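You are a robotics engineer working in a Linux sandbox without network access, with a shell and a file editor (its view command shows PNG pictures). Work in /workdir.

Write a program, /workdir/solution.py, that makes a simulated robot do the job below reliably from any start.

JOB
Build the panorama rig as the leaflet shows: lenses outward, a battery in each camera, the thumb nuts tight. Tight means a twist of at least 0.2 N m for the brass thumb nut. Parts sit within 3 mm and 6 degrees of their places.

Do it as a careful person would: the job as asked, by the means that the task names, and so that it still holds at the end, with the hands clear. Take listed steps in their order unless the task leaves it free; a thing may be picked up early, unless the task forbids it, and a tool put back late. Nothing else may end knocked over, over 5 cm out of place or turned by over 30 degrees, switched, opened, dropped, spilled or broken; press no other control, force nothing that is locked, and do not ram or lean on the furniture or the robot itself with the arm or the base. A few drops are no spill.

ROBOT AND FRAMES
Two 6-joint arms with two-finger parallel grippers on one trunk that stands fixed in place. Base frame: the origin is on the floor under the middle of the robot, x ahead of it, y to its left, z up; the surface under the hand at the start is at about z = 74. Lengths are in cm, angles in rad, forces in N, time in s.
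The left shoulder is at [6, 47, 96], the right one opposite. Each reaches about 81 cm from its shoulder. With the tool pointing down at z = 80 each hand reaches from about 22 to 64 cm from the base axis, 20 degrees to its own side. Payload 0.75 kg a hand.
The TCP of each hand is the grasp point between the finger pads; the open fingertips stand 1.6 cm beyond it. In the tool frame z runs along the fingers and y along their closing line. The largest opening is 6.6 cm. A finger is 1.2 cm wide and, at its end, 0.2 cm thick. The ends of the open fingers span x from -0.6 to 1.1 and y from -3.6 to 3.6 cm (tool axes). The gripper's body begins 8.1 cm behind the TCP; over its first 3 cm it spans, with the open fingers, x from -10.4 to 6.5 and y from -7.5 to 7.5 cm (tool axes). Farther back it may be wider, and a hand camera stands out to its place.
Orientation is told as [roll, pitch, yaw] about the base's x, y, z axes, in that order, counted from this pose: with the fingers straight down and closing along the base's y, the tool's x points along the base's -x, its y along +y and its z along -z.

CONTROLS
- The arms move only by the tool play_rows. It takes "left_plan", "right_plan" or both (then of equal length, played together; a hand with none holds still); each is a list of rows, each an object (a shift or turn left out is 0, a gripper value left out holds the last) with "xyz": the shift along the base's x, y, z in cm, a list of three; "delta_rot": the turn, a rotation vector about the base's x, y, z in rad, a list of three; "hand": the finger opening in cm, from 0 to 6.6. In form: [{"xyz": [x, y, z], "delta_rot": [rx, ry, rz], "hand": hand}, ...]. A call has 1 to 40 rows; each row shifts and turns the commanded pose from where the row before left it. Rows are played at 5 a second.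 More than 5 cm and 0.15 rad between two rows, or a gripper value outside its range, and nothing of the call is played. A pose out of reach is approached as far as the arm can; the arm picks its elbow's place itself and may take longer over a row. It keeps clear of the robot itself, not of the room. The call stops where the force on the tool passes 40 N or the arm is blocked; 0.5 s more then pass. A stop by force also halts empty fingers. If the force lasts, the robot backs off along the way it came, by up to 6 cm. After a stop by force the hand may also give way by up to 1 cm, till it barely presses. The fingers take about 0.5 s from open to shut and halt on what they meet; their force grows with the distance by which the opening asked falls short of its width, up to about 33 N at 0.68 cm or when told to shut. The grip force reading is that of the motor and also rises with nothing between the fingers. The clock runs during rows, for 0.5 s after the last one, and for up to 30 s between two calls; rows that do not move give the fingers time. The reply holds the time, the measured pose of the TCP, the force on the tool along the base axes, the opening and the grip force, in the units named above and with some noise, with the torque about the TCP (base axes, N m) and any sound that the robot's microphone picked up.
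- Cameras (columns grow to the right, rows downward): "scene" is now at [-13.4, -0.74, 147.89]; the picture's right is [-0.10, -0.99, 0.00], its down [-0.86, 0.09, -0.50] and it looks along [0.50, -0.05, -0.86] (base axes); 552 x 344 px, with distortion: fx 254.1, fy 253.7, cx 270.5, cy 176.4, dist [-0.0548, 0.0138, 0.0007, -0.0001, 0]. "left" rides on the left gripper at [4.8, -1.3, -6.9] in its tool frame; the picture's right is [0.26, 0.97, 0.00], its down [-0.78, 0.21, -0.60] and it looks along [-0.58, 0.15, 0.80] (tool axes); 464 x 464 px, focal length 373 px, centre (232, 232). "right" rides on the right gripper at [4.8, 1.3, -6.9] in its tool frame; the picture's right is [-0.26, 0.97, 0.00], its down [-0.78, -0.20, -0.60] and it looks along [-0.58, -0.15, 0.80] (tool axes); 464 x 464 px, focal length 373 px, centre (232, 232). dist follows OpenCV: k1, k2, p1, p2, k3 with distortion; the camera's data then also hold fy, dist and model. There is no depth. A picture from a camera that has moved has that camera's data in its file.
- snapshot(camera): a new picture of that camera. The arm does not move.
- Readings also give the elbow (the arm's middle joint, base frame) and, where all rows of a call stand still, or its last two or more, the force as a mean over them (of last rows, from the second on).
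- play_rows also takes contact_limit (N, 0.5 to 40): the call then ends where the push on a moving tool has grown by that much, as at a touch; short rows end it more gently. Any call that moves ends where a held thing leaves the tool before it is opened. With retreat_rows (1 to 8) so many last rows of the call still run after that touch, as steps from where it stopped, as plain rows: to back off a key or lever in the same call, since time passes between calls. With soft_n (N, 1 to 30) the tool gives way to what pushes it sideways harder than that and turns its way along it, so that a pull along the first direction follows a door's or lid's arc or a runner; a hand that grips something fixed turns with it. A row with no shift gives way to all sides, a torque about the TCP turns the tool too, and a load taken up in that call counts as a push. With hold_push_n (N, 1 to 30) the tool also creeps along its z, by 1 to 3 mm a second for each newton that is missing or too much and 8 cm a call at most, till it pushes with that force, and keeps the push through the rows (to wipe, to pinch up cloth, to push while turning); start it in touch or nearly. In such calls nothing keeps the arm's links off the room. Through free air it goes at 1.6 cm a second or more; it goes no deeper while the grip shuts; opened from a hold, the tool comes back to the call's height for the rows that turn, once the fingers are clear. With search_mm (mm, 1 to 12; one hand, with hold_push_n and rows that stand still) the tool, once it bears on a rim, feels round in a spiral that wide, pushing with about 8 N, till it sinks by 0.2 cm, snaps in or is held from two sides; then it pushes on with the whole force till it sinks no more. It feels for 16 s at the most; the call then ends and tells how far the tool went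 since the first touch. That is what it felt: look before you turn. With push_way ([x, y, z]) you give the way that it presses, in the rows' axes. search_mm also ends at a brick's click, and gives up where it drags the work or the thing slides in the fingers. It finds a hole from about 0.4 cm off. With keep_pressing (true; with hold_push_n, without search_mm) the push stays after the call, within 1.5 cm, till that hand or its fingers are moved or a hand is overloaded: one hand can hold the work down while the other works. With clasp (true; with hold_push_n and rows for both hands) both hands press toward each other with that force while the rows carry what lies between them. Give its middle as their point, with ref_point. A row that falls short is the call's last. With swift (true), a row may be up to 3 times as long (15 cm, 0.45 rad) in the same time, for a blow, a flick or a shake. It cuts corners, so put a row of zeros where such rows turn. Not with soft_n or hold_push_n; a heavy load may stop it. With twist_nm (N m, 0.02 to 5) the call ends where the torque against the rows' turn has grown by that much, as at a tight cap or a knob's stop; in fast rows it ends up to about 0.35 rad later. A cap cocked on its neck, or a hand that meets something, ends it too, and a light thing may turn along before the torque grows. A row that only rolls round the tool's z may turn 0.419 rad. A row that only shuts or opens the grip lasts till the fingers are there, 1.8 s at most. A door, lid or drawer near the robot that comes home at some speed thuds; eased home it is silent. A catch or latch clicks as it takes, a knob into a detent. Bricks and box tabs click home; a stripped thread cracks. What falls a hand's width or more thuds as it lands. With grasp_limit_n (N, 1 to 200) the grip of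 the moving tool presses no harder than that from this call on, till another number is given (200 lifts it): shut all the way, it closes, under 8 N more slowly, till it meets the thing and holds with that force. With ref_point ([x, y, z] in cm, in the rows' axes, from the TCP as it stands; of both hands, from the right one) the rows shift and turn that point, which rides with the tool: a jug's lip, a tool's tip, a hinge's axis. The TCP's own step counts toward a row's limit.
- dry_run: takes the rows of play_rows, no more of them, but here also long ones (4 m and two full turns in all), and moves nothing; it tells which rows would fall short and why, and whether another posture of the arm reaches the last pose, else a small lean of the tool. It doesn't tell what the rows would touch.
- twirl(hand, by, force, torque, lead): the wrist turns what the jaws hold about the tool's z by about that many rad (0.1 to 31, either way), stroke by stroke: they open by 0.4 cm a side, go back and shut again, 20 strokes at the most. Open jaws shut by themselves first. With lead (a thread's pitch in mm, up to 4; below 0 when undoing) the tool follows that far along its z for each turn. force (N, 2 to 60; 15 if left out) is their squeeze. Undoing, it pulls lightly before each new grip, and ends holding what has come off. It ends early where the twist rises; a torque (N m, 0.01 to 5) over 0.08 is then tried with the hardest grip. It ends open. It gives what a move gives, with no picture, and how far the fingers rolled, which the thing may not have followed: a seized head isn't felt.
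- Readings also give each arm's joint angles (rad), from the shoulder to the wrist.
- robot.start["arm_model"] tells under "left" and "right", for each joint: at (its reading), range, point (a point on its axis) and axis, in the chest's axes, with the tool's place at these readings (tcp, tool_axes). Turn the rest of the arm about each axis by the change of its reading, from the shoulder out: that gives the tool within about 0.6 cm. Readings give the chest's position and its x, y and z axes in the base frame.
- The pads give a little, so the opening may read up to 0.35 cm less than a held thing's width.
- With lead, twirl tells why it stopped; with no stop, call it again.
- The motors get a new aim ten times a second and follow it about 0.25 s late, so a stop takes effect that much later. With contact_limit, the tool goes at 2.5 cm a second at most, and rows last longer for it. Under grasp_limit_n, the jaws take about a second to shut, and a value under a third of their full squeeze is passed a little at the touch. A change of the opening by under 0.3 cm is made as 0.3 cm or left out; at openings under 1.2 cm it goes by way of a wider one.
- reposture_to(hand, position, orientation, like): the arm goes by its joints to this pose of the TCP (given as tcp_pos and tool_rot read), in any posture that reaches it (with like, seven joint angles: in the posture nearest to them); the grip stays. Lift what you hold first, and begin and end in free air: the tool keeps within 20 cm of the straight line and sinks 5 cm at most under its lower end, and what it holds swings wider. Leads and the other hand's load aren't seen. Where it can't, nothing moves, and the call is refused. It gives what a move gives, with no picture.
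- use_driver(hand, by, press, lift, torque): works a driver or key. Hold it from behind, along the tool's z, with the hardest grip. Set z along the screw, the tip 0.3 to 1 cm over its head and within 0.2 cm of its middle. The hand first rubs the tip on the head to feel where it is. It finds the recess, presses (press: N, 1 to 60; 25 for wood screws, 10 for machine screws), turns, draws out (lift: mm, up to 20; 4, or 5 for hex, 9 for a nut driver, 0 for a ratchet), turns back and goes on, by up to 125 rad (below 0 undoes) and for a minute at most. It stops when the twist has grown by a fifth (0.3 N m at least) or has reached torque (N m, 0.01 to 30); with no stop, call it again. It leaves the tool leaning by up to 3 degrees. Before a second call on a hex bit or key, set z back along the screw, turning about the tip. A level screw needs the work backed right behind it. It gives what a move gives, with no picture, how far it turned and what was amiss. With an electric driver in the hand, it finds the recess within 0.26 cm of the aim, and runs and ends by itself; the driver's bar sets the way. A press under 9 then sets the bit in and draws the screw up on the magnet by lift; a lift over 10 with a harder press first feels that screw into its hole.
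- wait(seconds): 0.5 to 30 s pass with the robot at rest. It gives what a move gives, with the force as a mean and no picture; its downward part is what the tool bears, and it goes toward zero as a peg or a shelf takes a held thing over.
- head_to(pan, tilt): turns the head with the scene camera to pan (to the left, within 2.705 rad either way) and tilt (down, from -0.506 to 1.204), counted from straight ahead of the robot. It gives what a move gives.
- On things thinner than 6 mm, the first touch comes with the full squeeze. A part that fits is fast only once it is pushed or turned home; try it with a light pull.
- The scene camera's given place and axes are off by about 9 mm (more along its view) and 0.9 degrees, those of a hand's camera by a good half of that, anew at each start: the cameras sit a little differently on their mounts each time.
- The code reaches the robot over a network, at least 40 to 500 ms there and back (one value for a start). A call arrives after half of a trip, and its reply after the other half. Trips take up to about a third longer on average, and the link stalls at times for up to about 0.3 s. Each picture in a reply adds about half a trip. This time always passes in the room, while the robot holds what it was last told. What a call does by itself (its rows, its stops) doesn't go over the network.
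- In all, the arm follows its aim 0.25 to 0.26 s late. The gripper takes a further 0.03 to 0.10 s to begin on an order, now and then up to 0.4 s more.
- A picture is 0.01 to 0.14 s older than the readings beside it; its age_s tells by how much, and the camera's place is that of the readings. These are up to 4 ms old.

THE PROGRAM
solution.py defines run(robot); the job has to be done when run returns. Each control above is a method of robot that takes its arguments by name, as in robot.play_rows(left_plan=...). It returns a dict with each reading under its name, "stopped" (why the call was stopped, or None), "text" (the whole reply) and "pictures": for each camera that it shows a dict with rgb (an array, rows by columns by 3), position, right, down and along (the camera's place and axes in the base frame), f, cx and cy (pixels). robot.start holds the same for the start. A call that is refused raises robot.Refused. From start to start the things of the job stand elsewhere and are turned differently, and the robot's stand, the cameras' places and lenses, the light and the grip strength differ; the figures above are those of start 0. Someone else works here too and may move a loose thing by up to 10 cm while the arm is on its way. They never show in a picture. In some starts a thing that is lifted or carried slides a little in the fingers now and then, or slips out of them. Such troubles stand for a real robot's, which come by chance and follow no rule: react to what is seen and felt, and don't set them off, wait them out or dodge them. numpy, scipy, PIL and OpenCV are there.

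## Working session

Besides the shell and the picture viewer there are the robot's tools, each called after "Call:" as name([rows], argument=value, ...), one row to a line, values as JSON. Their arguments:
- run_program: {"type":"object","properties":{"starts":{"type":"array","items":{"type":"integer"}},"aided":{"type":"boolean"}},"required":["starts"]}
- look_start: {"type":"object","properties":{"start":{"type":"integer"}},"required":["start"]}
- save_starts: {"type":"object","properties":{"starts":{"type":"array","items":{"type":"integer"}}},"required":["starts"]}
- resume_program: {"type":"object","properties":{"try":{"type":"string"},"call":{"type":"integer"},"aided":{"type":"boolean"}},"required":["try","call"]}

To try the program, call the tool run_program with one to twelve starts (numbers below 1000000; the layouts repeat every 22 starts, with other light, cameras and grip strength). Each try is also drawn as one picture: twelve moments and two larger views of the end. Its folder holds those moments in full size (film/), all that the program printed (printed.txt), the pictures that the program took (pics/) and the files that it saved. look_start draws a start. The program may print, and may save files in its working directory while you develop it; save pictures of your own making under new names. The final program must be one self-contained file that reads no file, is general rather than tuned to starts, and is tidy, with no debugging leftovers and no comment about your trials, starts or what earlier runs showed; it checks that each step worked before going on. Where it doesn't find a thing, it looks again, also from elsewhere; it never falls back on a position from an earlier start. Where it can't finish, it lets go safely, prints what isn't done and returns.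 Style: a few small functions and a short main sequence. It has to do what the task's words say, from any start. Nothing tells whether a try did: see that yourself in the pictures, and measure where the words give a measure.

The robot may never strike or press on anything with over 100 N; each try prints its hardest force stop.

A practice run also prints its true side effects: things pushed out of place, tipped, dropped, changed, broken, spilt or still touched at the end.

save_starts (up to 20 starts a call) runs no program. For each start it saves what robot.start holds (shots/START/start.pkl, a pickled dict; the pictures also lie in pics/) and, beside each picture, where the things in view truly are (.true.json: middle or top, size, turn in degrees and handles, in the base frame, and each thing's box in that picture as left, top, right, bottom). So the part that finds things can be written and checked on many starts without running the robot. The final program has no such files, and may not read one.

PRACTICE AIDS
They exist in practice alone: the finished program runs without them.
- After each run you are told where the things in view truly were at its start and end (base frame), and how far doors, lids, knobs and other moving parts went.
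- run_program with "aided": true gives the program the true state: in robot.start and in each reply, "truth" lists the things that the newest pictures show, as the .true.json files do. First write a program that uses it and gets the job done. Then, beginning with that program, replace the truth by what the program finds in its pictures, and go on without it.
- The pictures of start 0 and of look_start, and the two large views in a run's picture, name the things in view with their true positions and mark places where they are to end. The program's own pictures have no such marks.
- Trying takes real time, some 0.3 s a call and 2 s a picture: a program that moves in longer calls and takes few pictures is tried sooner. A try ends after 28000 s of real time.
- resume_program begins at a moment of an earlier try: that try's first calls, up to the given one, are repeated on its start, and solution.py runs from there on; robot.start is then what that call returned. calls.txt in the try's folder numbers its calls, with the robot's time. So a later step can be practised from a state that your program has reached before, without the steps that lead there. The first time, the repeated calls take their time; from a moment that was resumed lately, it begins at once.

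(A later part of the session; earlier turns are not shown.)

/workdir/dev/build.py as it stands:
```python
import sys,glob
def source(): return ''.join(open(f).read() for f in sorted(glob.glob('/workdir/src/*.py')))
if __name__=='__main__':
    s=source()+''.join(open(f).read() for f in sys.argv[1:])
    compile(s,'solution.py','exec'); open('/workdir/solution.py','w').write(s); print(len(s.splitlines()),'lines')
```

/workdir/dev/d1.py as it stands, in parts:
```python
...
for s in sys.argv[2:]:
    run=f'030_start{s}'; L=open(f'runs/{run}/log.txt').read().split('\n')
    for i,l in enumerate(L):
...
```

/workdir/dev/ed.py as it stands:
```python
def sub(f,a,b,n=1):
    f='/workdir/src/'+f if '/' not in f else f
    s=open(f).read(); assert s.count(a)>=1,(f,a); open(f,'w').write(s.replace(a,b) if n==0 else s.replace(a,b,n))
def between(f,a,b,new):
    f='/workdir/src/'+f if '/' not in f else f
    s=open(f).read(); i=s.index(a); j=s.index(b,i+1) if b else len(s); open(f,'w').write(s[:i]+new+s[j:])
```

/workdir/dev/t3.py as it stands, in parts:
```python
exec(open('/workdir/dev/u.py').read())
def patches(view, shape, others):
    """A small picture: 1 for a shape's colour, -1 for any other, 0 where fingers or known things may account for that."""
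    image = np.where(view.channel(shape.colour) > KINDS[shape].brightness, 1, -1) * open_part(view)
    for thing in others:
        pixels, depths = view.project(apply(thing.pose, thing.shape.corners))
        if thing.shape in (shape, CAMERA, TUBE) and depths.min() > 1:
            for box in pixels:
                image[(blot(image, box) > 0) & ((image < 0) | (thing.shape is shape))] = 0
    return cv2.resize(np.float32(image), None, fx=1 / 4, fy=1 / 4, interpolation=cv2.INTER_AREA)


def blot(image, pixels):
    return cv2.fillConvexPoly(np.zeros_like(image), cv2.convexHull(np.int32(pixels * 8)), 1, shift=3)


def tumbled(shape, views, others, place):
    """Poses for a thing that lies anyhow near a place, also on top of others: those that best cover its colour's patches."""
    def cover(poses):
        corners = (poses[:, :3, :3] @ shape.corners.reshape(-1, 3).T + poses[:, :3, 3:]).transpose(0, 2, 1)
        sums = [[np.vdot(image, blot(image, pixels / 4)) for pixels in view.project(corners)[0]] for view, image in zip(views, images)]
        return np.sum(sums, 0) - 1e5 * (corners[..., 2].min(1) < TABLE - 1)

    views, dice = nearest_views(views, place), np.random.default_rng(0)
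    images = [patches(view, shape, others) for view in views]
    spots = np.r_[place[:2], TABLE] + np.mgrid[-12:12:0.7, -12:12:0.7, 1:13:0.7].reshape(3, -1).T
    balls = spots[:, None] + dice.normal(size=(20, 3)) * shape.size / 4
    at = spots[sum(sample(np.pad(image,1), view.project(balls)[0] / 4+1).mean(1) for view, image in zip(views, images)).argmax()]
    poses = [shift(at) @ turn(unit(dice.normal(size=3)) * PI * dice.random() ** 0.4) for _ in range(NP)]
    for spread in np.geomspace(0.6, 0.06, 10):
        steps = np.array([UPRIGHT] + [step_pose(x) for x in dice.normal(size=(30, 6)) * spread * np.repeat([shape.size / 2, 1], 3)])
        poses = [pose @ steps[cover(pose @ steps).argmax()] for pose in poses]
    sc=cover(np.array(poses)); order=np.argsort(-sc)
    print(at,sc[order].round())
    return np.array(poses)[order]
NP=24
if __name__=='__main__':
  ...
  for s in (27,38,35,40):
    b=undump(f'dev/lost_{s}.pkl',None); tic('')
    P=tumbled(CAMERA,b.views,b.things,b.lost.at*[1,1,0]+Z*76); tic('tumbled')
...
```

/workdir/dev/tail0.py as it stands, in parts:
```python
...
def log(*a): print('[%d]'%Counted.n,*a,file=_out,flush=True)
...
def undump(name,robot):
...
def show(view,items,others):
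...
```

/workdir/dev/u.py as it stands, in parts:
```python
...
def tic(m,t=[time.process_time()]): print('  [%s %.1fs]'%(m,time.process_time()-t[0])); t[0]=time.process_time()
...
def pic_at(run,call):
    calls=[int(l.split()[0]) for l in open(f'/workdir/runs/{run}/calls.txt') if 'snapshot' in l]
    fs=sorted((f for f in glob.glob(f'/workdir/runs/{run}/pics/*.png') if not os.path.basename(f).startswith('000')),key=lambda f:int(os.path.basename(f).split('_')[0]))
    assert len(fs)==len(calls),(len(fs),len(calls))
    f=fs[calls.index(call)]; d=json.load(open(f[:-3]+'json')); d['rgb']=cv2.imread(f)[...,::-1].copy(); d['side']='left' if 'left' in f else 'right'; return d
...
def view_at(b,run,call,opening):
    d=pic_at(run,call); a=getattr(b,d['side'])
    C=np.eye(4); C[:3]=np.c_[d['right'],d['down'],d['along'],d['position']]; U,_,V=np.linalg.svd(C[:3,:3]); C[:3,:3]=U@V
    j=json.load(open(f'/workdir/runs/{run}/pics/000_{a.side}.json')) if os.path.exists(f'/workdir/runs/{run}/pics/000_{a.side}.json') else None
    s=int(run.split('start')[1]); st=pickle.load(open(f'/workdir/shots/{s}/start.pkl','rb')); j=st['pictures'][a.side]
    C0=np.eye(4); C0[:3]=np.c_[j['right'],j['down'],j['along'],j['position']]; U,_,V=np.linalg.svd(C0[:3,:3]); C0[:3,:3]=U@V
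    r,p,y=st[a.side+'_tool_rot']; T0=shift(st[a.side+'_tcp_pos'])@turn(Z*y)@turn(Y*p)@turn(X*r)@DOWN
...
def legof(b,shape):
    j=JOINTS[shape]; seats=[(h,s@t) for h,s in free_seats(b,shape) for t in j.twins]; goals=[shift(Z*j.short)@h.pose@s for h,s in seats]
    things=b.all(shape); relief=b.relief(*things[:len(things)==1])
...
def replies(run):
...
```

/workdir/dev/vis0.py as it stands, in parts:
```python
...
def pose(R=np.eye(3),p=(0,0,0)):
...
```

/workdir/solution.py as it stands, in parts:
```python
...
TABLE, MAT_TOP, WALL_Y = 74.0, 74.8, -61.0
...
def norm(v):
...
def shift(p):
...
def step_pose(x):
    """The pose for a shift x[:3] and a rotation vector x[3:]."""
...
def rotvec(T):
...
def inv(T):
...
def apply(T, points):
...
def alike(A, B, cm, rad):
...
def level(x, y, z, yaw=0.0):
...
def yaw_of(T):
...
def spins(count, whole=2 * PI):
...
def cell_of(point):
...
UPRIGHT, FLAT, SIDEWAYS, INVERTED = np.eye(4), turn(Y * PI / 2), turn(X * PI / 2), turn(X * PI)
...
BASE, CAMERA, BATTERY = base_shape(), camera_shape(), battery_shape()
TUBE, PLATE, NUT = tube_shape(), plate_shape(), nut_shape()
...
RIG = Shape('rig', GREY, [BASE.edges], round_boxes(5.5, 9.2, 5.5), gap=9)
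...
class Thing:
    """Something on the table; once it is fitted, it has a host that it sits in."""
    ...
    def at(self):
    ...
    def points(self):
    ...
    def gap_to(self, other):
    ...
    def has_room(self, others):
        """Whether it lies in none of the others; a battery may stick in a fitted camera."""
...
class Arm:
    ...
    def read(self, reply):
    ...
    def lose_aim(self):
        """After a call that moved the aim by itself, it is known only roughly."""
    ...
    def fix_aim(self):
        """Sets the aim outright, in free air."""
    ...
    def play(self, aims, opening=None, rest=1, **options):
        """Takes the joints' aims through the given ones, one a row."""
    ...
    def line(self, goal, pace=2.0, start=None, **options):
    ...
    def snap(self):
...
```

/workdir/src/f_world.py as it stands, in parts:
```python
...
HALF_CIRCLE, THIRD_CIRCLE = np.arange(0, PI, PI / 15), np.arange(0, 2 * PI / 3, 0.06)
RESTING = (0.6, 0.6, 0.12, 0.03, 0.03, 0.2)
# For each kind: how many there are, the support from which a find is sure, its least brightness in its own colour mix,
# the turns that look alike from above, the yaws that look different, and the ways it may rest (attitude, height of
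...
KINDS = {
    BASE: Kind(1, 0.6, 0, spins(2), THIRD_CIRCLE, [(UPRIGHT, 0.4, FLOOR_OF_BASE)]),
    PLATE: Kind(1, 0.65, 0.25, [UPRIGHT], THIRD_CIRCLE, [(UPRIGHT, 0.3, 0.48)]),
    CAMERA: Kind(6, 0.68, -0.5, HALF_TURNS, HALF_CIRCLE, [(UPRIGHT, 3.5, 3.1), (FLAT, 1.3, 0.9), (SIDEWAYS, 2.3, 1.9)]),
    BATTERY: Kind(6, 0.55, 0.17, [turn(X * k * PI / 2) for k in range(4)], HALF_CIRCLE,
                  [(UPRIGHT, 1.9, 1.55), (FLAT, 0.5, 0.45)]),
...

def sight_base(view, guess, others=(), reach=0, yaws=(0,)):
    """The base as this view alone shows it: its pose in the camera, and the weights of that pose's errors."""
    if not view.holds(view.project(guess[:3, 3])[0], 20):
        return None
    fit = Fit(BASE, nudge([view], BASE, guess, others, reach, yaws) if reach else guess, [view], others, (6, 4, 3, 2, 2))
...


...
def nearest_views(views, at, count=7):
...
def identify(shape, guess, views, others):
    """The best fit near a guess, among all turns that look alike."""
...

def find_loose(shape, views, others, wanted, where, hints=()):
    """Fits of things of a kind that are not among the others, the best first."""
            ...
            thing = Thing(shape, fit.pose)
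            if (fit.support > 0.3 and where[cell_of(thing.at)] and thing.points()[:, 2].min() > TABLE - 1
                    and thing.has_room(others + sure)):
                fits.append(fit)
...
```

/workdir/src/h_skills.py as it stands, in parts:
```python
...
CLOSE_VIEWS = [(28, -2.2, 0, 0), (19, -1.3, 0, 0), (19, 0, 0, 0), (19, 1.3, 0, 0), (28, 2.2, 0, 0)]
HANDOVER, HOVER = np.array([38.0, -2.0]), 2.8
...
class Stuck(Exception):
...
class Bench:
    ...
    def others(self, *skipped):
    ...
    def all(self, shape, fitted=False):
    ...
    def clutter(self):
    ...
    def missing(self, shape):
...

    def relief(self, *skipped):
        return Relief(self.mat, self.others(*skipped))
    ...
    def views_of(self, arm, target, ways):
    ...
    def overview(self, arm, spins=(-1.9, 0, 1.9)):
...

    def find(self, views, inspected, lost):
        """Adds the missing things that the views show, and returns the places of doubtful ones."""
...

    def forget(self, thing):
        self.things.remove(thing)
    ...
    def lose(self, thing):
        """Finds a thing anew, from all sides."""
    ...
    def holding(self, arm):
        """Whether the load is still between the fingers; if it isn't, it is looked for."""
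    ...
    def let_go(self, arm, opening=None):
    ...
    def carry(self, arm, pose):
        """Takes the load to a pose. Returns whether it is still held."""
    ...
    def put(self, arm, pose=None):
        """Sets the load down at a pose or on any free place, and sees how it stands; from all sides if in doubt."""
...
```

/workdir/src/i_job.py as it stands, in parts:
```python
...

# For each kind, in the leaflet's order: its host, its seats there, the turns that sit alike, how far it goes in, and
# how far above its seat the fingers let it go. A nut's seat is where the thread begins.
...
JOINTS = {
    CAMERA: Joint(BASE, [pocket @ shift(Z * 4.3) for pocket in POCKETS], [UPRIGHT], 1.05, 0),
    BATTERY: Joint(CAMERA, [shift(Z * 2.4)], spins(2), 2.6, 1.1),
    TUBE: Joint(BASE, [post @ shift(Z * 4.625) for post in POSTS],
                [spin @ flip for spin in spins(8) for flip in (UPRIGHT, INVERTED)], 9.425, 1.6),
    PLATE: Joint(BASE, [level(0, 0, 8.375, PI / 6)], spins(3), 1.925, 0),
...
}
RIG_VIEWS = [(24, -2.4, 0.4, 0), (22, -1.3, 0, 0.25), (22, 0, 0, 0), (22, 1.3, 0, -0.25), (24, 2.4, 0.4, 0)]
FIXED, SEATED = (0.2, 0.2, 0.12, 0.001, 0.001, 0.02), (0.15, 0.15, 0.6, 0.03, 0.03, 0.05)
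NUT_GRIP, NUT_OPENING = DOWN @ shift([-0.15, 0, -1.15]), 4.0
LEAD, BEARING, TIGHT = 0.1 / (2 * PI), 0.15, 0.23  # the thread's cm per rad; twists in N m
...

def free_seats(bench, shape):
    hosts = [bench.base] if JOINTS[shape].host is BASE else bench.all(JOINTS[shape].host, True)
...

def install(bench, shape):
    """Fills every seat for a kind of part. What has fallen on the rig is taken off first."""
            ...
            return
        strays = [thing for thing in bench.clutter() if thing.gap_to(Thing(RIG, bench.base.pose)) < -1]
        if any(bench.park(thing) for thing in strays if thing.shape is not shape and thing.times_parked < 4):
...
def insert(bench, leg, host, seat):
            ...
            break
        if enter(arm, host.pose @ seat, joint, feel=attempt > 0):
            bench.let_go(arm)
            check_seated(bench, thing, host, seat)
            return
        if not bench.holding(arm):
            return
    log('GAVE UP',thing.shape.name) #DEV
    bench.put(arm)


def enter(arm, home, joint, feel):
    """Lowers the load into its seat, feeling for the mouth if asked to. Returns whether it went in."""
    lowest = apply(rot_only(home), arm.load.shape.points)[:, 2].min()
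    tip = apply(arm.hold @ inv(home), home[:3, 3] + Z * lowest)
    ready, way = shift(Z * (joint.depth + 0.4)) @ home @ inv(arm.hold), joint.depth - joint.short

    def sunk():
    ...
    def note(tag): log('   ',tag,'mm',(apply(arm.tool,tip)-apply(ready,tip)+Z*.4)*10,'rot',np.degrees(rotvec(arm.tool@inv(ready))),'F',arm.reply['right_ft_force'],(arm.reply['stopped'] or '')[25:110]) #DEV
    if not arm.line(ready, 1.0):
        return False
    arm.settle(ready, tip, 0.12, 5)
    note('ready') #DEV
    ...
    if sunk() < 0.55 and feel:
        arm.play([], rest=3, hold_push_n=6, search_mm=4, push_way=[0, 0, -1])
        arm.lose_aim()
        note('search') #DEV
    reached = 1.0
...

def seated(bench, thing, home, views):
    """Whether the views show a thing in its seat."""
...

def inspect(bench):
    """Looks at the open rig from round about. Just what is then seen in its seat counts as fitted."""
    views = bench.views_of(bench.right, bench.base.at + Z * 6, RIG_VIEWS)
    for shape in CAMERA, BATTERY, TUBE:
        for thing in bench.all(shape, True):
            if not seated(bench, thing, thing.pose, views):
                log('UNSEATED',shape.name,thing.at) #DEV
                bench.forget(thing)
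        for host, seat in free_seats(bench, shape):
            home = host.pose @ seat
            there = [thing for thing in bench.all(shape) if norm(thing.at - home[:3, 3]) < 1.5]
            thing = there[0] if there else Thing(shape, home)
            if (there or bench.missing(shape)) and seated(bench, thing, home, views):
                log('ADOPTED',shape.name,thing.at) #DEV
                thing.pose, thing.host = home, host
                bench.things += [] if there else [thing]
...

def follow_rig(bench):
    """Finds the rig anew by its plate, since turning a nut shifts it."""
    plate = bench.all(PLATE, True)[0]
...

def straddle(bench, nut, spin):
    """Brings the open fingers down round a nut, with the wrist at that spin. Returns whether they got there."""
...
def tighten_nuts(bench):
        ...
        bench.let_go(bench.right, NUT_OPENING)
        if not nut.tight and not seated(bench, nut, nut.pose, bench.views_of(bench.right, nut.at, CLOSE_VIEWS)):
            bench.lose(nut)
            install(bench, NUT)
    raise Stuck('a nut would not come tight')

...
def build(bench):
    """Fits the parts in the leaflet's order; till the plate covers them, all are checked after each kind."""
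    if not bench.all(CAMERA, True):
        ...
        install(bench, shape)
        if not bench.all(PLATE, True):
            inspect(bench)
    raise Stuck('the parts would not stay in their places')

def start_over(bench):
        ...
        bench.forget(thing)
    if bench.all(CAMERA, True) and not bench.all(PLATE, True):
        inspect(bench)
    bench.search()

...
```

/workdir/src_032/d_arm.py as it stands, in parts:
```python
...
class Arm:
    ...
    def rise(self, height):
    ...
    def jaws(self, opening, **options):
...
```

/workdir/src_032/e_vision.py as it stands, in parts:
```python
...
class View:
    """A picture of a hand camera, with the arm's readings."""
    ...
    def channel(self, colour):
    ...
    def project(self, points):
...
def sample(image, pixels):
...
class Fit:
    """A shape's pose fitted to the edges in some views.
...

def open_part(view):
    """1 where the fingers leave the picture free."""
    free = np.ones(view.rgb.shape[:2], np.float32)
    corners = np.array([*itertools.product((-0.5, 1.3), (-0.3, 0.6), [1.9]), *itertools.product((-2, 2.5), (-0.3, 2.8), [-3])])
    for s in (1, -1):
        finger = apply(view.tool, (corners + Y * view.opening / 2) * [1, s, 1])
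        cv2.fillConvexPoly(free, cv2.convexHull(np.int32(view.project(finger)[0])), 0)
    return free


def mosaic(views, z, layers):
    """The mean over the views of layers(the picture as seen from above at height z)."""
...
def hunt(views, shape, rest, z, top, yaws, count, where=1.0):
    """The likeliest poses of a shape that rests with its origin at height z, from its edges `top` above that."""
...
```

```bash
cd /workdir; cat > /tmp/e1.py <<'E'
exec(open('/workdir/dev/ed.py').read())
s=open('/workdir/src/i_job.py').read()
i=s.index("# For each kind, in the leaflet's order"); j=s.index("RIG_VIEWS =")
joints=s[i:j]
sub('i_job.py',joints,'')
sub('i_job.py',"FIXED, SEATED = (0.2, 0.2, 0.12, 0.001, 0.001, 0.02), (0.15, 0.15, 0.6, 0.03, 0.03, 0.05)\n","PLATE_VIEWS = [(24, -1.5, 0, 0), (24, 0, 0, 0)]\n")
sub('f_world.py',"RESTING = (0.6, 0.6, 0.12, 0.03, 0.03, 0.2)\n","""# How far a thing may be from where it is thought to be, along and about x, y and z.
RESTING = (0.6, 0.6, 0.12, 0.03, 0.03, 0.2)
FIXED, SEATED = (0.2, 0.2, 0.12, 0.001, 0.001, 0.02), (0.15, 0.15, 0.6, 0.03, 0.03, 0.05)
""")
sub('f_world.py',"}\n\n\ndef sight_base","}\n"+joints+"\n\ndef sight_base")
sub('e_vision.py',"""def mosaic(""",'''def blot(image, pixels):
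    """1 within the hull of the pixels."""
    return cv2.fillConvexPoly(np.zeros_like(image), cv2.convexHull(np.int32(pixels * 8)), 1, shift=3)


def mosaic(''')
between('e_vision.py','def open_part','def blot','')
sub('e_vision.py',"""def mosaic(""",'''def open_part(view):
    """1 where the fingers leave the picture free."""
    free = np.ones(view.rgb.shape[:2], np.float32)
    corners = np.array([*itertools.product((-0.5, 1.3), (-0.3, 0.6), [1.9]), *itertools.product((-2, 2.5), (-0.3, 2.8), [-3])])
    for s in (1, -1):
        free *= 1 - blot(free, view.project(apply(view.tool, (corners + Y * view.opening / 2) * [1, s, 1]))[0])
    return free


def mosaic(''')
sub('f_world.py',"def find_loose(",'''def patches(view, shape, others):
    """A quarter-size picture: 1 for a shape's colour, -1 for any other, 0 where known things may account for that."""
    image = np.where(view.channel(shape.colour) > KINDS[shape].brightness, 1, -1) * open_part(view)
    for thing in others:
        boxes, depths = view.project(apply(thing.pose, thing.shape.corners))
        if thing.shape in (shape, CAMERA, TUBE) and depths.min() > 1:
            for box in boxes:
                image[(blot(image, box) > 0) & ((image < 0) | (thing.shape is shape))] = 0
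    image = cv2.resize(np.float32(image), None, fx=1 / 4, fy=1 / 4, interpolation=cv2.INTER_AREA)
    return np.pad(image[1:-1, 1:-1], 1)


def tumbled(shape, views, others, place):
    """Guesses for a thing that lies anyhow near a place, also on others: the poses that best cover its colour's patches."""
    def cover(poses):
        corners = np.array([apply(pose, shape.corners.reshape(-1, 3)) for pose in poses])
        sums = sum(np.array([np.vdot(image, blot(image, pixels / 4)) for pixels in view.project(corners)[0]])
                   for view, image in seen)
        return sums - 1e5 * (corners[..., 2].min(1) < TABLE - 1)

    seen, dice = [(view, patches(view, shape, others)) for view in nearest_views(views, place)], np.random.default_rng(0)
    if not seen:
        return []
    spots = np.r_[place[:2], TABLE] + np.mgrid[-12:12:0.7, -12:12:0.7, 1:13:0.7].reshape(3, -1).T
    balls = spots[:, None] + dice.normal(size=(20, 3)) * shape.size / 4
    spot = spots[sum(sample(image, view.project(balls)[0] / 4).mean(1) for view, image in seen).argmax()]
    poses = [step_pose(np.r_[spot, dice.uniform(-2, 2, 3)]) for _ in range(24)]
    for spread in np.geomspace(0.6, 0.06, 10):
        steps = dice.normal(size=(30, 6)) * spread * np.repeat([shape.size / 2, 1], 3)
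        steps = np.array([UPRIGHT, *map(step_pose, steps)])
        poses = [pose @ steps[cover(pose @ steps).argmax()] for pose in poses]
    return [poses[k] for k in np.argsort(-cover(poses))[:4]]


def find_loose(''')
sub('f_world.py',"""            if (fit.support > 0.3 and where[cell_of(thing.at)] and thing.points()[:, 2].min() > TABLE - 1
                    and thing.has_room(others + sure)):""","""            if (fit.support > 0.3 and fit.hits > 25 and where[cell_of(thing.at)]
                    and thing.points()[:, 2].min() > TABLE - 1 and thing.has_room(others + sure)):""")
between('h_skills.py','    def find(self','    def forget(','''    def seated(self, thing, views):
        """Whether the views show a thing in its seat; a nut may be some way down its thread."""
        fit = Fit(thing.shape, thing.pose, views, self.others(thing), (8, 5, 3, 2, 2), SEATED)
        log('  seated',thing.shape.name,'%.2f'%fit.support,fit.count,(fit.pose-thing.pose)[:3,3],np.degrees(rotvec(fit.pose@inv(thing.pose)))); views and show(views[len(views)//2],[(thing.shape,fit.pose)],self.others(thing)) #DEV
        return fit.support > 0.45 and fit.hits > 12 and alike(fit.pose, thing.pose, 0.8 if thing.shape is NUT else 0.45, 0.1)

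    def follow_rig(self, views):
        """Finds the rig anew where the views show it; by its plate, once that is on."""
        for part in (self.all(PLATE, True) or self.all(BASE))[:1]:
            shape, near = part.shape, nearest_views(views, part.at)
            finds = hunt(near, shape, UPRIGHT, part.at[2], KINDS[shape].rests[0][2], THIRD_CIRCLE, 1) if near else []
            fits = [identify(shape, guess, near, self.others(part)) for guess in [part.pose] + [pose for _, pose in finds]]
            fit = max(fits, key=lambda fit: fit.merit)
            change = min((fit.pose @ spin @ inv(part.pose) for spin in spins(6 if shape is BASE else 3)),
                         key=lambda T: abs(yaw_of(T)))
            log('rig',shape.name,'%.2f'%fit.support,fit.count,(fit.pose-part.pose)[:3,3],np.degrees(rotvec(change))) #DEV
            if fit.support > 0.5 and fit.hits > 80:
                base = change @ self.base.pose
                self.place(self.base, level(*base[:2, 3], self.base.at[2], yaw_of(base)))

    def adopt(self, views):
        """Counts the missing things that the views show in a seat as fitted."""
        for shape in JOINTS:
            for host, seat in self.free_seats(shape):
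                thing = Thing(shape, host.pose @ seat, host)
                if self.missing(shape) and self.seated(thing, nearest_views(views, thing.at)):
                    log('ADOPTED',shape.name,thing.at) #DEV
                    self.things.append(thing)

    def find(self, views, inspected, lost):
        """Adds the missing things that the views show lying loose, and returns the places of doubtful ones."""
        doubtful = []
        for shape in filter(self.missing, KINDS):
            hints = []
            if inspected and shape in (CAMERA, BATTERY, NUT):
                hints += tumbled(shape, views, self.things, inspected[-1])
            if lost and lost.shape is shape:
                hints += [shift(-Z * fall) @ lost.pose for fall in np.arange(0, lost.at[2] - TABLE, 1.5)]
            for fit in find_loose(shape, views, self.things, self.missing(shape), self.table, hints):
                thing = Thing(shape, fit.pose)
                seen_closely = any(norm((thing.at - place)[:2]) < 4 for place in inspected)
                if self.missing(shape) and thing.has_room(self.things):
                    if fit.support > (0.47 if seen_closely else KINDS[shape].sure):
                        self.things.append(thing)
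                    elif not seen_closely:
                        doubtful.append(thing)
        return [thing.at for thing in doubtful if self.missing(thing.shape)]

    def search(self, views=(), inspected=(), lost=None):
        """Looks for what is missing: closely where a thing was lost and at doubtful finds, then all over the table."""
        views, inspected, sweeps = list(views), list(inspected), [self.right, self.left]
        places = self.find(views, inspected, lost) if views else [lost.at] if lost else []
        while any(map(self.missing, KINDS)):
            place = places[0] if places else (lost or self.mat).at
            log('search',{s.name:self.missing(s) for s in KINDS if self.missing(s)},places[:3]) #DEV
            if places and len(inspected) < 7 - 2 * len(sweeps):
                on_rig = norm((place - self.site[:3, 3])[:2]) < 10
                inspected.append(np.r_[place[:2], np.clip(place[2], 76, 81 if on_rig else 76)])
                views += self.views_of(min(self.arms, key=lambda arm: norm(arm.shoulder - place)), inspected[-1], CLOSE_VIEWS)
            elif sweeps:
                sweeps.sort(key=lambda arm: norm(arm.shoulder - place))
                views += self.overview(sweeps.pop(0), (-2.3, -0.8, 0.8, 2.3))
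            else:
                return
            self.follow_rig(views)
            self.adopt(views)
            places = self.find(views, inspected, lost)

''')
sub('h_skills.py',"    def relief(self",'''    def free_seats(self, shape):
        joint = JOINTS[shape]
        return [(host, seat) for host in self.all(joint.host, joint.host is not BASE) for seat in joint.seats
                if all(norm(thing.at - (host.pose @ seat)[:3, 3]) > 1.5 for thing in self.all(shape, True))]

    def relief(self''')
between('i_job.py','def free_seats','def install','')
sub('i_job.py','free_seats(bench, shape)','bench.free_seats(shape)',0)
sub('i_job.py',"""        strays = [thing for thing in bench.clutter() if thing.gap_to(Thing(RIG, bench.base.pose)) < -1]""",
"""        strays = [thing for thing in bench.clutter() + bench.all(TUBE) if thing.gap_to(Thing(RIG, bench.base.pose)) < -1]""")
between('i_job.py',"        if enter(arm, host.pose","def enter",'''        if enter(arm, host.pose @ seat, joint, feel=attempt > 0):
            bench.let_go(arm)
            thing.pose, thing.host = host.pose @ seat, host
            if not bench.seated(thing, [arm.snap()]):
                log('NOT SEATED') #DEV
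                bench.lose(thing)
            return
        if not bench.holding(arm):
            return
    log('GAVE UP',thing.shape.name) #DEV
    bench.put(arm)
    inspect(bench)


''')
sub('i_job.py',"""    if not arm.line(ready, 1.0):
        return False
    arm.settle""","""    if not arm.line(ready, 1.0) or sunk() < -1.4:
        log('BLOCKED',sunk()) #DEV
        return False
    log('    arrived %.2f'%sunk()) #DEV
    arm.settle""")
sub('i_job.py',"""        arm.play([], rest=3, hold_push_n=6, search_mm=4, push_way=[0, 0, -1])
        arm.lose_aim()
""","""        if arm.play([], rest=3, hold_push_n=6, search_mm=4, push_way=[0, 0, -1]):
            arm.fix_aim()
""")
between('i_job.py','def seated','def straddle','''def inspect(bench):
    """Looks at the rig from round about. Till the plate covers it, just what is seen in its seat counts as fitted."""
    middle = bench.base.at + Z * 6
    views = bench.views_of(bench.right, middle, RIG_VIEWS)
    bench.follow_rig(views)
    for shape in [] if bench.all(PLATE, True) else [CAMERA, BATTERY, TUBE]:
        for thing in bench.all(shape, True):
            if not bench.seated(thing, views):
                log('UNSEATED',shape.name,thing.at) #DEV
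                bench.forget(thing)
    bench.adopt(views)
    bench.search(views, [middle])


''')
sub('i_job.py',"        follow_rig(bench)\n","        bench.follow_rig(bench.views_of(bench.right, bench.all(PLATE, True)[0].at, PLATE_VIEWS))\n")
between('i_job.py',"        if not nut.tight and not seated","    raise Stuck('a nut would",'''        if not nut.tight:
            views = bench.views_of(bench.right, nut.at, CLOSE_VIEWS)
            bench.follow_rig(views)
            if not bench.seated(nut, views):
                bench.lose(nut)
                install(bench, NUT)
''')
sub('i_job.py',"""        if not bench.all(PLATE, True):
            inspect(bench)
    raise""","""        if shape is not NUT:
            inspect(bench)
    raise""")
sub('i_job.py',"till the plate covers them, all are checked after each kind","the rig is looked over after each kind")
sub('i_job.py',"""    if bench.all(CAMERA, True) and not bench.all(PLATE, True):
        inspect(bench)
    bench.search()""","""    if bench.all(CAMERA, True):
        inspect(bench)
    else:
        bench.search()""")
sub('/workdir/dev/u.py','free_seats(b,shape)','b.free_seats(shape)')
E
python3 /tmp/e1.py; python3 dev/build.py dev/tail0.py; python3 -m pyflakes solution.py 2>&1 | head; grep -n "free_seats\|seated(" dev/p1.py | head
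```

```text
1817 lines
python3.13: No module named pyflakes
19:            for t,(h,seat) in zip(b.all(sh),free_seats(b,sh)): t.pose=h.pose@seat; t.host=h
```

```bash
cd /workdir; sed -i 's/free_seats(b,sh)/b.free_seats(sh)/' dev/p1.py; cat > dev/t4.py <<'E'
exec(open('/workdir/dev/u.py').read())
show=lambda *a:None
for s in (27,38,35,40):
    b=undump(f'dev/lost_{s}.pkl',None); tic(s)
    b.follow_rig(b.views); tic('rig'); b.adopt(b.views); tic('adopt')
    print(b.find(b.views,[np.r_[b.lost.at[:2],81]],b.lost),{k.name:b.missing(k) for k in KINDS if b.missing(k)}); tic('find')
E
python3 dev/t4.py
cat > dev/t5.py <<'E'
# supports of phantom things in empty seats, from the inspection views of run 032
exec(open('/workdir/dev/u.py').read())
import re,collections
show=lambda *a:None; log=lambda *a:None
S=collections.defaultdict(list)
for run in sorted(glob.glob('runs/032_*')):
    run=run[5:]; L=open(f'runs/{run}/log.txt').read(); R=replies(run)
    states=[int(x) for x in re.findall(r'STATE (\d+)',L)]
    for n in sorted({int(x) for x in re.findall(r'\[(\d+)\]   seated camera \S+ \d\d\d',L)}):
        if n not in states: continue
        b=undump(f'runs/{run}/s{n}.pkl',None); views=[]
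        for k in [k for k in range(n-14,n) if R[k][0]=='snapshot'][-5:]:
            b.right.read(R[k-1][2]); views.append(View(b.right,dict(R[k][2]['pictures']['right'],rgb=pic_at(run,k+1)['rgb'])))
        old=b.base.pose; b.follow_rig(views); S['move'].append(norm((old-b.base.pose)[:3,3])); S['turn'].append(np.degrees(norm(rotvec(inv(old)@b.base.pose))))
        for shape in JOINTS:
            for host,seat in b.free_seats(shape):
                T=host.pose@seat
                for vs in [nearest_views(views,T[:3,3]),views[1:2],views[2:4]]:
                    f=Fit(shape,T,vs,b.things,(8,5,3,2,2),SEATED)
                    if f.hits>12: S[shape.name].append(f.support*alike(f.pose,T,.8 if shape is NUT else .45,.1))
            for t in b.all(shape,True):
                f=Fit(shape,t.pose,nearest_views(views,t.at),b.others(t),(8,5,3,2,2),SEATED); S['true '+shape.name].append(f.support*(f.hits>12))
for k,v in S.items(): print(k,len(v),np.percentile(v,[0,5,50,95,100]))
E
python3 dev/t5.py
```

```text
  [27 0.0s]
rig base 0.72 1323 [ 0.01  0.01 -0.01] [ 0.02  0.   -0.04]
  [rig 1.2s]
  seated camera 0.11 369 [ 0.11 -0.08 -0.26] [-1.03 -0.47  0.04]
  seated camera 0.05 133 [ 0.07 -0.03  0.09] [-0.31 -0.18  0.25]
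  seated camera 0.17 365 [ 0.04  0.01 -0.3 ] [-1.13  0.66 -1.4 ]
  seated camera 0.24 489 [ 0.1  -0.02 -0.15] [-1.68 -0.47 -0.15]
  [adopt 0.1s]
    camera [ 47.04 -32.42  80.25] 0.81 546 0
[] {}
  [find 1.7s]
  [38 0.0s]
rig base 0.76 1386 [ 0.01  0.02 -0.  ] [ 0.01 -0.05  0.02]
  [rig 2.0s]
  seated camera 0.21 465 [ 0.07 -0.01 -0.08] [ 1.42 -0.16  0.81]
  seated camera 0.20 362 [0.   0.01 0.19] [ 0.94  0.92 -1.49]
  seated camera 0.23 249 [-0.06  0.04 -0.01] [-0.06 -1.15  1.73]
  seated camera 0.07 123 [ 0.03 -0.04  0.11] [-0.54 -0.09 -0.13]
  seated camera 0.15 181 [ 0.07 -0.06  0.27] [-0.73  0.51 -0.6 ]
  [adopt 0.1s]
    camera [ 48.03 -37.09  78.33] 0.87 304 78
[] {}
  [find 1.6s]
  [35 0.0s]
rig base 0.64 946 [ 0.02 -0.03  0.  ] [-0.2 -0.1  0.1]
  [rig 1.8s]
  seated camera 0.14 204 [-0.12 -0.02 -0.22] [ 0.45 -1.25 -1.85]
  seated camera 0.77 501 [ 0.03 -0.    0.02] [-0.18  0.42 -0.4 ]
ADOPTED camera [ 49.03 -25.84  79.13]
  seated battery 0.00 93 [0.   0.   0.01] [-0.01  0.01  0.01]
  seated battery 0.00 30 [-0.   -0.    0.01] [0. 0. 0.]
  seated battery 0.00 109 [ 0. -0.  0.] [0.01 0.01 0.01]
  seated battery 0.00 68 [-0.   -0.    0.02] [ 0. -0. -0.]
  seated battery 0.00 126 [-0.    0.01  0.07] [-0.02 -0.01  0.  ]
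  [adopt 0.1s]
[] {'battery': 1}
  [find 1.5s]
  [40 0.0s]
rig base 0.66 1130 [-0.21 -0.46 -0.05] [-0.02 -0.07 -2.49]
  [rig 1.8s]
  seated camera 0.20 66 [-0.06 -0.11 -0.07] [ 0.41 -0.75 -0.39]
  seated camera 0.10 332 [ 0.01 -0.09 -0.45] [-1.71 -0.51 -0.5 ]
  seated camera 0.20 453 [ 0.01 -0.04 -0.25] [ 0.19  1.24 -1.28]
  seated camera 0.19 358 [ 0.08 -0.05 -0.41] [ 0.9   2.14 -1.29]
  [adopt 0.1s]
    camera [ 53.98 -27.63  79.47] 0.71 523 13
[] {}
  [find 1.6s]
move 37 [0.01 0.01 0.03 0.07 0.37]
turn 37 [0.06 0.12 0.23 0.39 1.39]
camera 4 [0.13 0.14 0.2  0.24 0.24]
true camera 219 [0.54 0.6  0.73 0.87 0.91]
tube 124 [0.   0.   0.14 0.27 0.43]
plate 52 [0.   0.   0.   0.03 0.04]
nut 1 [0.05 0.05 0.05 0.05 0.05]
true battery 144 [0.82 0.85 0.92 0.94 0.95]
true tube 36 [0.61 0.67 0.82 0.86 0.87]
```

```bash
cd /workdir; python3 - <<'E'
exec(open('/workdir/dev/ed.py').read())
sub('h_skills.py',"fit.support > 0.45 and fit.hits > 12","fit.support > 0.48 and fit.hits > 12")
E
p(){ echo "== $1"; awk -F'[][]' -v a=$2 -v b=$3 '$2>=a && $2<=b' runs/032_start$1/log.txt | cut -c1-170; }; p 25 400 432; p 34 645 668; p 38 1018 1036; p 29 680 695; p 39 625 650; p 39 820 842
```

```text
== 25
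[401]   hold battery 0.85 69 [ 0.    0.05 -0.12] [ 0.49 -0.03 -0.59] 3.09
[403]   down [ 0.06 -0.14 -0.04]
[406]   refit battery 0.72 54 [-0.02 -0.   -0.06] [0.03 0.14 0.06]
[406] === STATE 406 892.6
[406] route battery [16.9   4.02  8.61  9.1   8.42]
[406] leg battery [36.29 -0.15 76.44] right -> [ 59.1  -34.53  82.68] 6
[409]   refit battery 0.74 50 [-0.17 -0.05 -0.07] [-0.23  4.69 -0.53]
[413]   shut battery right [-0.01  0.05  0.49] 0.99 (1.1, 1.1, 0.0) lean 5
[417]   hold battery 0.83 45 [ 0.05  0.02 -0.19] [-0.83  0.94  0.28] 0.99
[417]   refit camera 0.71 46 [-0.04 -0.01  0.02] [ 0.    0.   -0.48]
[417] GAVE UP battery
[417]   landing [ 49.5  -14.25  76.5 ]
[419]   hold battery 0.71 43 [-0.03 -0.01  0.46] [ 0.38 -2.31  0.06] 0.99
[421]   down [0.38 0.54 0.51]
[423] LOST battery [ 49.88 -13.71  76.5 ]
[423] search {'battery': 1} [array([ 49.88, -13.71,  76.5 ])]
== 34
[650]   seated tube 0.82 279 [-0.01 -0.1   0.07] [-0.31  0.    0.  ]
[650] === STATE 650 1435.8
[650] route tube [2.72]
[650] leg tube [ 38.6  -18.38  79.48] right -> [ 52.48 -24.08  81.02] 0
[653]   refit tube 0.38 58 [-0.42 -0.38 -0.01] [-1.28 -0.74  0.11]
[653] LOST tube [ 38.6  -18.38  79.48]
[653] search {'tube': 1} [array([ 38.6 , -18.38,  79.48])]
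[663]     tube [ 38.23 -18.8   79.52] 0.8 398 0
[663] === STATE 663 1466.0
[663] route tube [2.72]
[663] leg tube [ 38.23 -18.8   79.52] right -> [ 52.48 -24.08  81.02] 0
[666]   refit tube 0.63 55 [ 0.03 -0.    0.01] [-0.13  0.13 -0.02]
== 38
[1018]     down mm [  0.03  -0.75 -79.19] rot [-0.02  0.1  -0.28] F [1.4, 0.8, 3.4] 
[1021]   seated tube 0.76 52 [ 0.05 -0.04  0.4 ] [-0.32  0.56 -0.  ]
[1021] === STATE 1021 2493.1
[1021] route tube [2.71]
[1021] leg tube [ 39.12 -17.73  79.5 ] right -> [ 53.02 -25.92  81.09] 0
[1023]   refit tube 0.45 64 [-0.28 -0.28  0.01] [ 0.5  -0.46  0.09]
[1023] LOST tube [ 39.12 -17.73  79.5 ]
[1023] search {'tube': 1} [array([ 39.12, -17.73,  79.5 ])]
[1033]     tube [ 38.76 -18.28  79.58] 0.84 394 0
[1033] === STATE 1033 2518.8
[1033] route tube [2.71]
[1033] leg tube [ 38.76 -18.28  79.58] right -> [ 53.02 -25.92  81.09] 0
[1035]   refit tube 0.68 54 [-0.02  0.03  0.01] [-0.04 -0.22  0.05]
== 29
[681]   seated nut 0.77 45 [-0.   -0.09 -0.16] [-0.5  -0.39  0.01]
[681] === STATE 681 1577.7
[681] route nut [2.75]
[681] leg nut [ 49.52 -49.11  75.73] right -> [ 53.49 -26.7   85.22] 0
[683]   refit nut 0.72 45 [ 0.06  0.06 -0.11] [-1.21  0.22  0.51]
[686]   shut nut right [-0.08  0.04  0.13] 0.0 (2.6, 2.6, 0.26) lean 1
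[686] MISSED nut [-0.06  0.07  0.18] [2.1, -0.6, 2.3]
[688] === STATE 688 1594.1
[688] route nut [2.95]
[688] leg nut [ 49.58 -49.06  75.63] right -> [ 53.49 -26.7   85.22] 0
[690]   refit nut 0.00 45 [0. 0. 0.] [0. 0. 0.]
[690] LOST nut [ 49.58 -49.06  75.63]
[690] search {'nut': 1} [array([ 49.58, -49.06,  75.63])]
== 39
[627]   hold battery 0.70 45 [ 0.02  0.01 -0.14] [-0.7   0.95 -0.01] 0.97
[627]   refit camera 0.78 57 [ 0.01 -0.07  0.04] [ 0.01 -0.   -0.72]
[628]     ready mm [0.37 0.61 5.02] rot [ 0.01 -0.35  0.16] F [0.9, 0.7, 2.9] 
[629]     peck mm [-0.1  -0.96 -9.92] rot [-0.2   0.39 -0.26] F [0.7, 0.6, 3.9] 
[630]     down mm [  1.16  -1.13 -15.61] rot [-0.21  0.28 -0.28] F [1.6, 1.2, 4.3] 
[633]   seated battery 0.81 21 [-0.04  0.04 -0.1 ] [-0.1  -0.13 -0.56]
[633] === STATE 633 1445.5
[633] route battery [ 8.43 10.02]
[633] leg battery [64.05 25.16 76.46] left -> [35.75  0.25 76.5 ] None
[636]   refit battery 0.47 57 [ 0.06  0.05 -0.02] [ 1.38 -0.51  1.27]
[636] LOST battery [64.05 25.16 76.46]
[636] search {'battery': 1} [array([64.05, 25.16, 76.46])]
[646]     battery [64.05 25.13 76.48] 0.64 371 1
[646] === STATE 646 1451.9
[646] route battery [10.02  8.44]
[646] leg battery [64.05 25.13 76.48] left -> [35.75  0.25 76.5 ] None
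[648]   refit battery 0.57 54 [0.03 0.08 0.01] [ 1.26 -0.32  4.39]
== 39
[820]   hold nut 0.73 41 [ 0.04 -0.01 -0.14] [ 0.1 -1.4  0. ] 2.42
[820]   refit base 0.54 60 [-0.01  0.01  0.04] [ 0.   -0.   -0.06]
[821]     ready mm [-0.2   0.46  3.74] rot [ 0.29 -0.04  0.12] F [0.7, -0.5, 2.9] 
[822]     peck mm [ 0.19  0.27 -9.05] rot [-0.3   0.    0.24] F [1.5, -0.3, 6.3] 
[823]     down mm [ 0.28  0.27 -9.15] rot [-0.3   0.    0.24] F [0.4, -1.4, 10.1] 
[826]   seated nut 0.79 46 [0.02 0.05 0.01] [-0.04  0.06 -0.  ]
[826] === STATE 826 1864.3
[826] route nut [2.75 7.82]
[826] leg nut [ 47.21 -13.52  75.74] right -> [ 58.15 -37.17  85.29] 0
[828]   refit nut 0.07 46 [-0.98 -0.3  -0.  ] [ 0.13 -0.13 -0.2 ]
[828] LOST nut [ 47.21 -13.52  75.74]
[828] search {'nut': 1} [array([ 47.21, -13.52,  75.74])]
[838]     nut [ 46.63 -15.34  75.72] 0.81 254 1
[838] === STATE 838 1891.7
[838] route nut [7.82 2.74]
[838] leg nut [ 46.63 -15.34  75.72] right -> [ 58.15 -37.17  85.29] 0
[840]   refit nut 0.81 47 [ 0.02  0.02 -0.1 ] [-0.97  0.51  0.04]
```

```bash
cd /workdir; cat > dev/tail_drop.py <<'E'

# drop test: lets the load fall over the rig now and then, to practise the recovery
_S=int(os.getcwd().split('start')[-1]); _rng=np.random.default_rng(_S)
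_plan={0:{'camera':[1,3,6]},1:{'camera':[2,5,7]},2:{'camera':[4,6,8]},3:{'camera':[3,6],'nut':[1]},
       4:{'battery':[1,4]},5:{'battery':[2,6]},6:{'battery':[3],'nut':[2]},7:{'tube':[1]},8:{'tube':[2],'camera':[5]},
       9:{'plate':[1]},10:{'plate':[1],'camera':[6]},11:{'nut':[1,3],'camera':[2]}}[_S%12]
_count={}
_insert=insert
def insert(bench,leg,host,seat):
    name=leg.thing.shape.name; _count[name]=_count.get(name,0)+1
    if _count[name] not in _plan.get(name,[]): return _insert(bench,leg,host,seat)
    off=np.r_[_rng.uniform(-2,2,2),_rng.uniform(0,2.5)]
    if bench.carry(leg.arm,shift(off+Z*(JOINTS[leg.thing.shape].depth+HOVER))@host.pose@seat):
        log('DROPTEST',name,off)
        leg.arm.jaws(leg.arm.opening+0.6); leg.arm.rise(4); leg.arm.jaws(0); bench.holding(leg.arm)
E
python3 dev/build.py dev/tail0.py dev/tail_drop.py; timeout 500 python3 dev/p1.py 0 3 2>&1 | tail -5 | cut -c1-200
```

```text
1832 lines
0 47s 31 base [ 49. -27.] 47 plaR0> basR14> camL15> camL38*3.5> camR0> camR30> batR15 batL15>
3 39s 34 base [ 54. -33.] 50 plaR0> nutR2> basR20> camR15 camL30> batL16> batL29> batL45> nutR30
```

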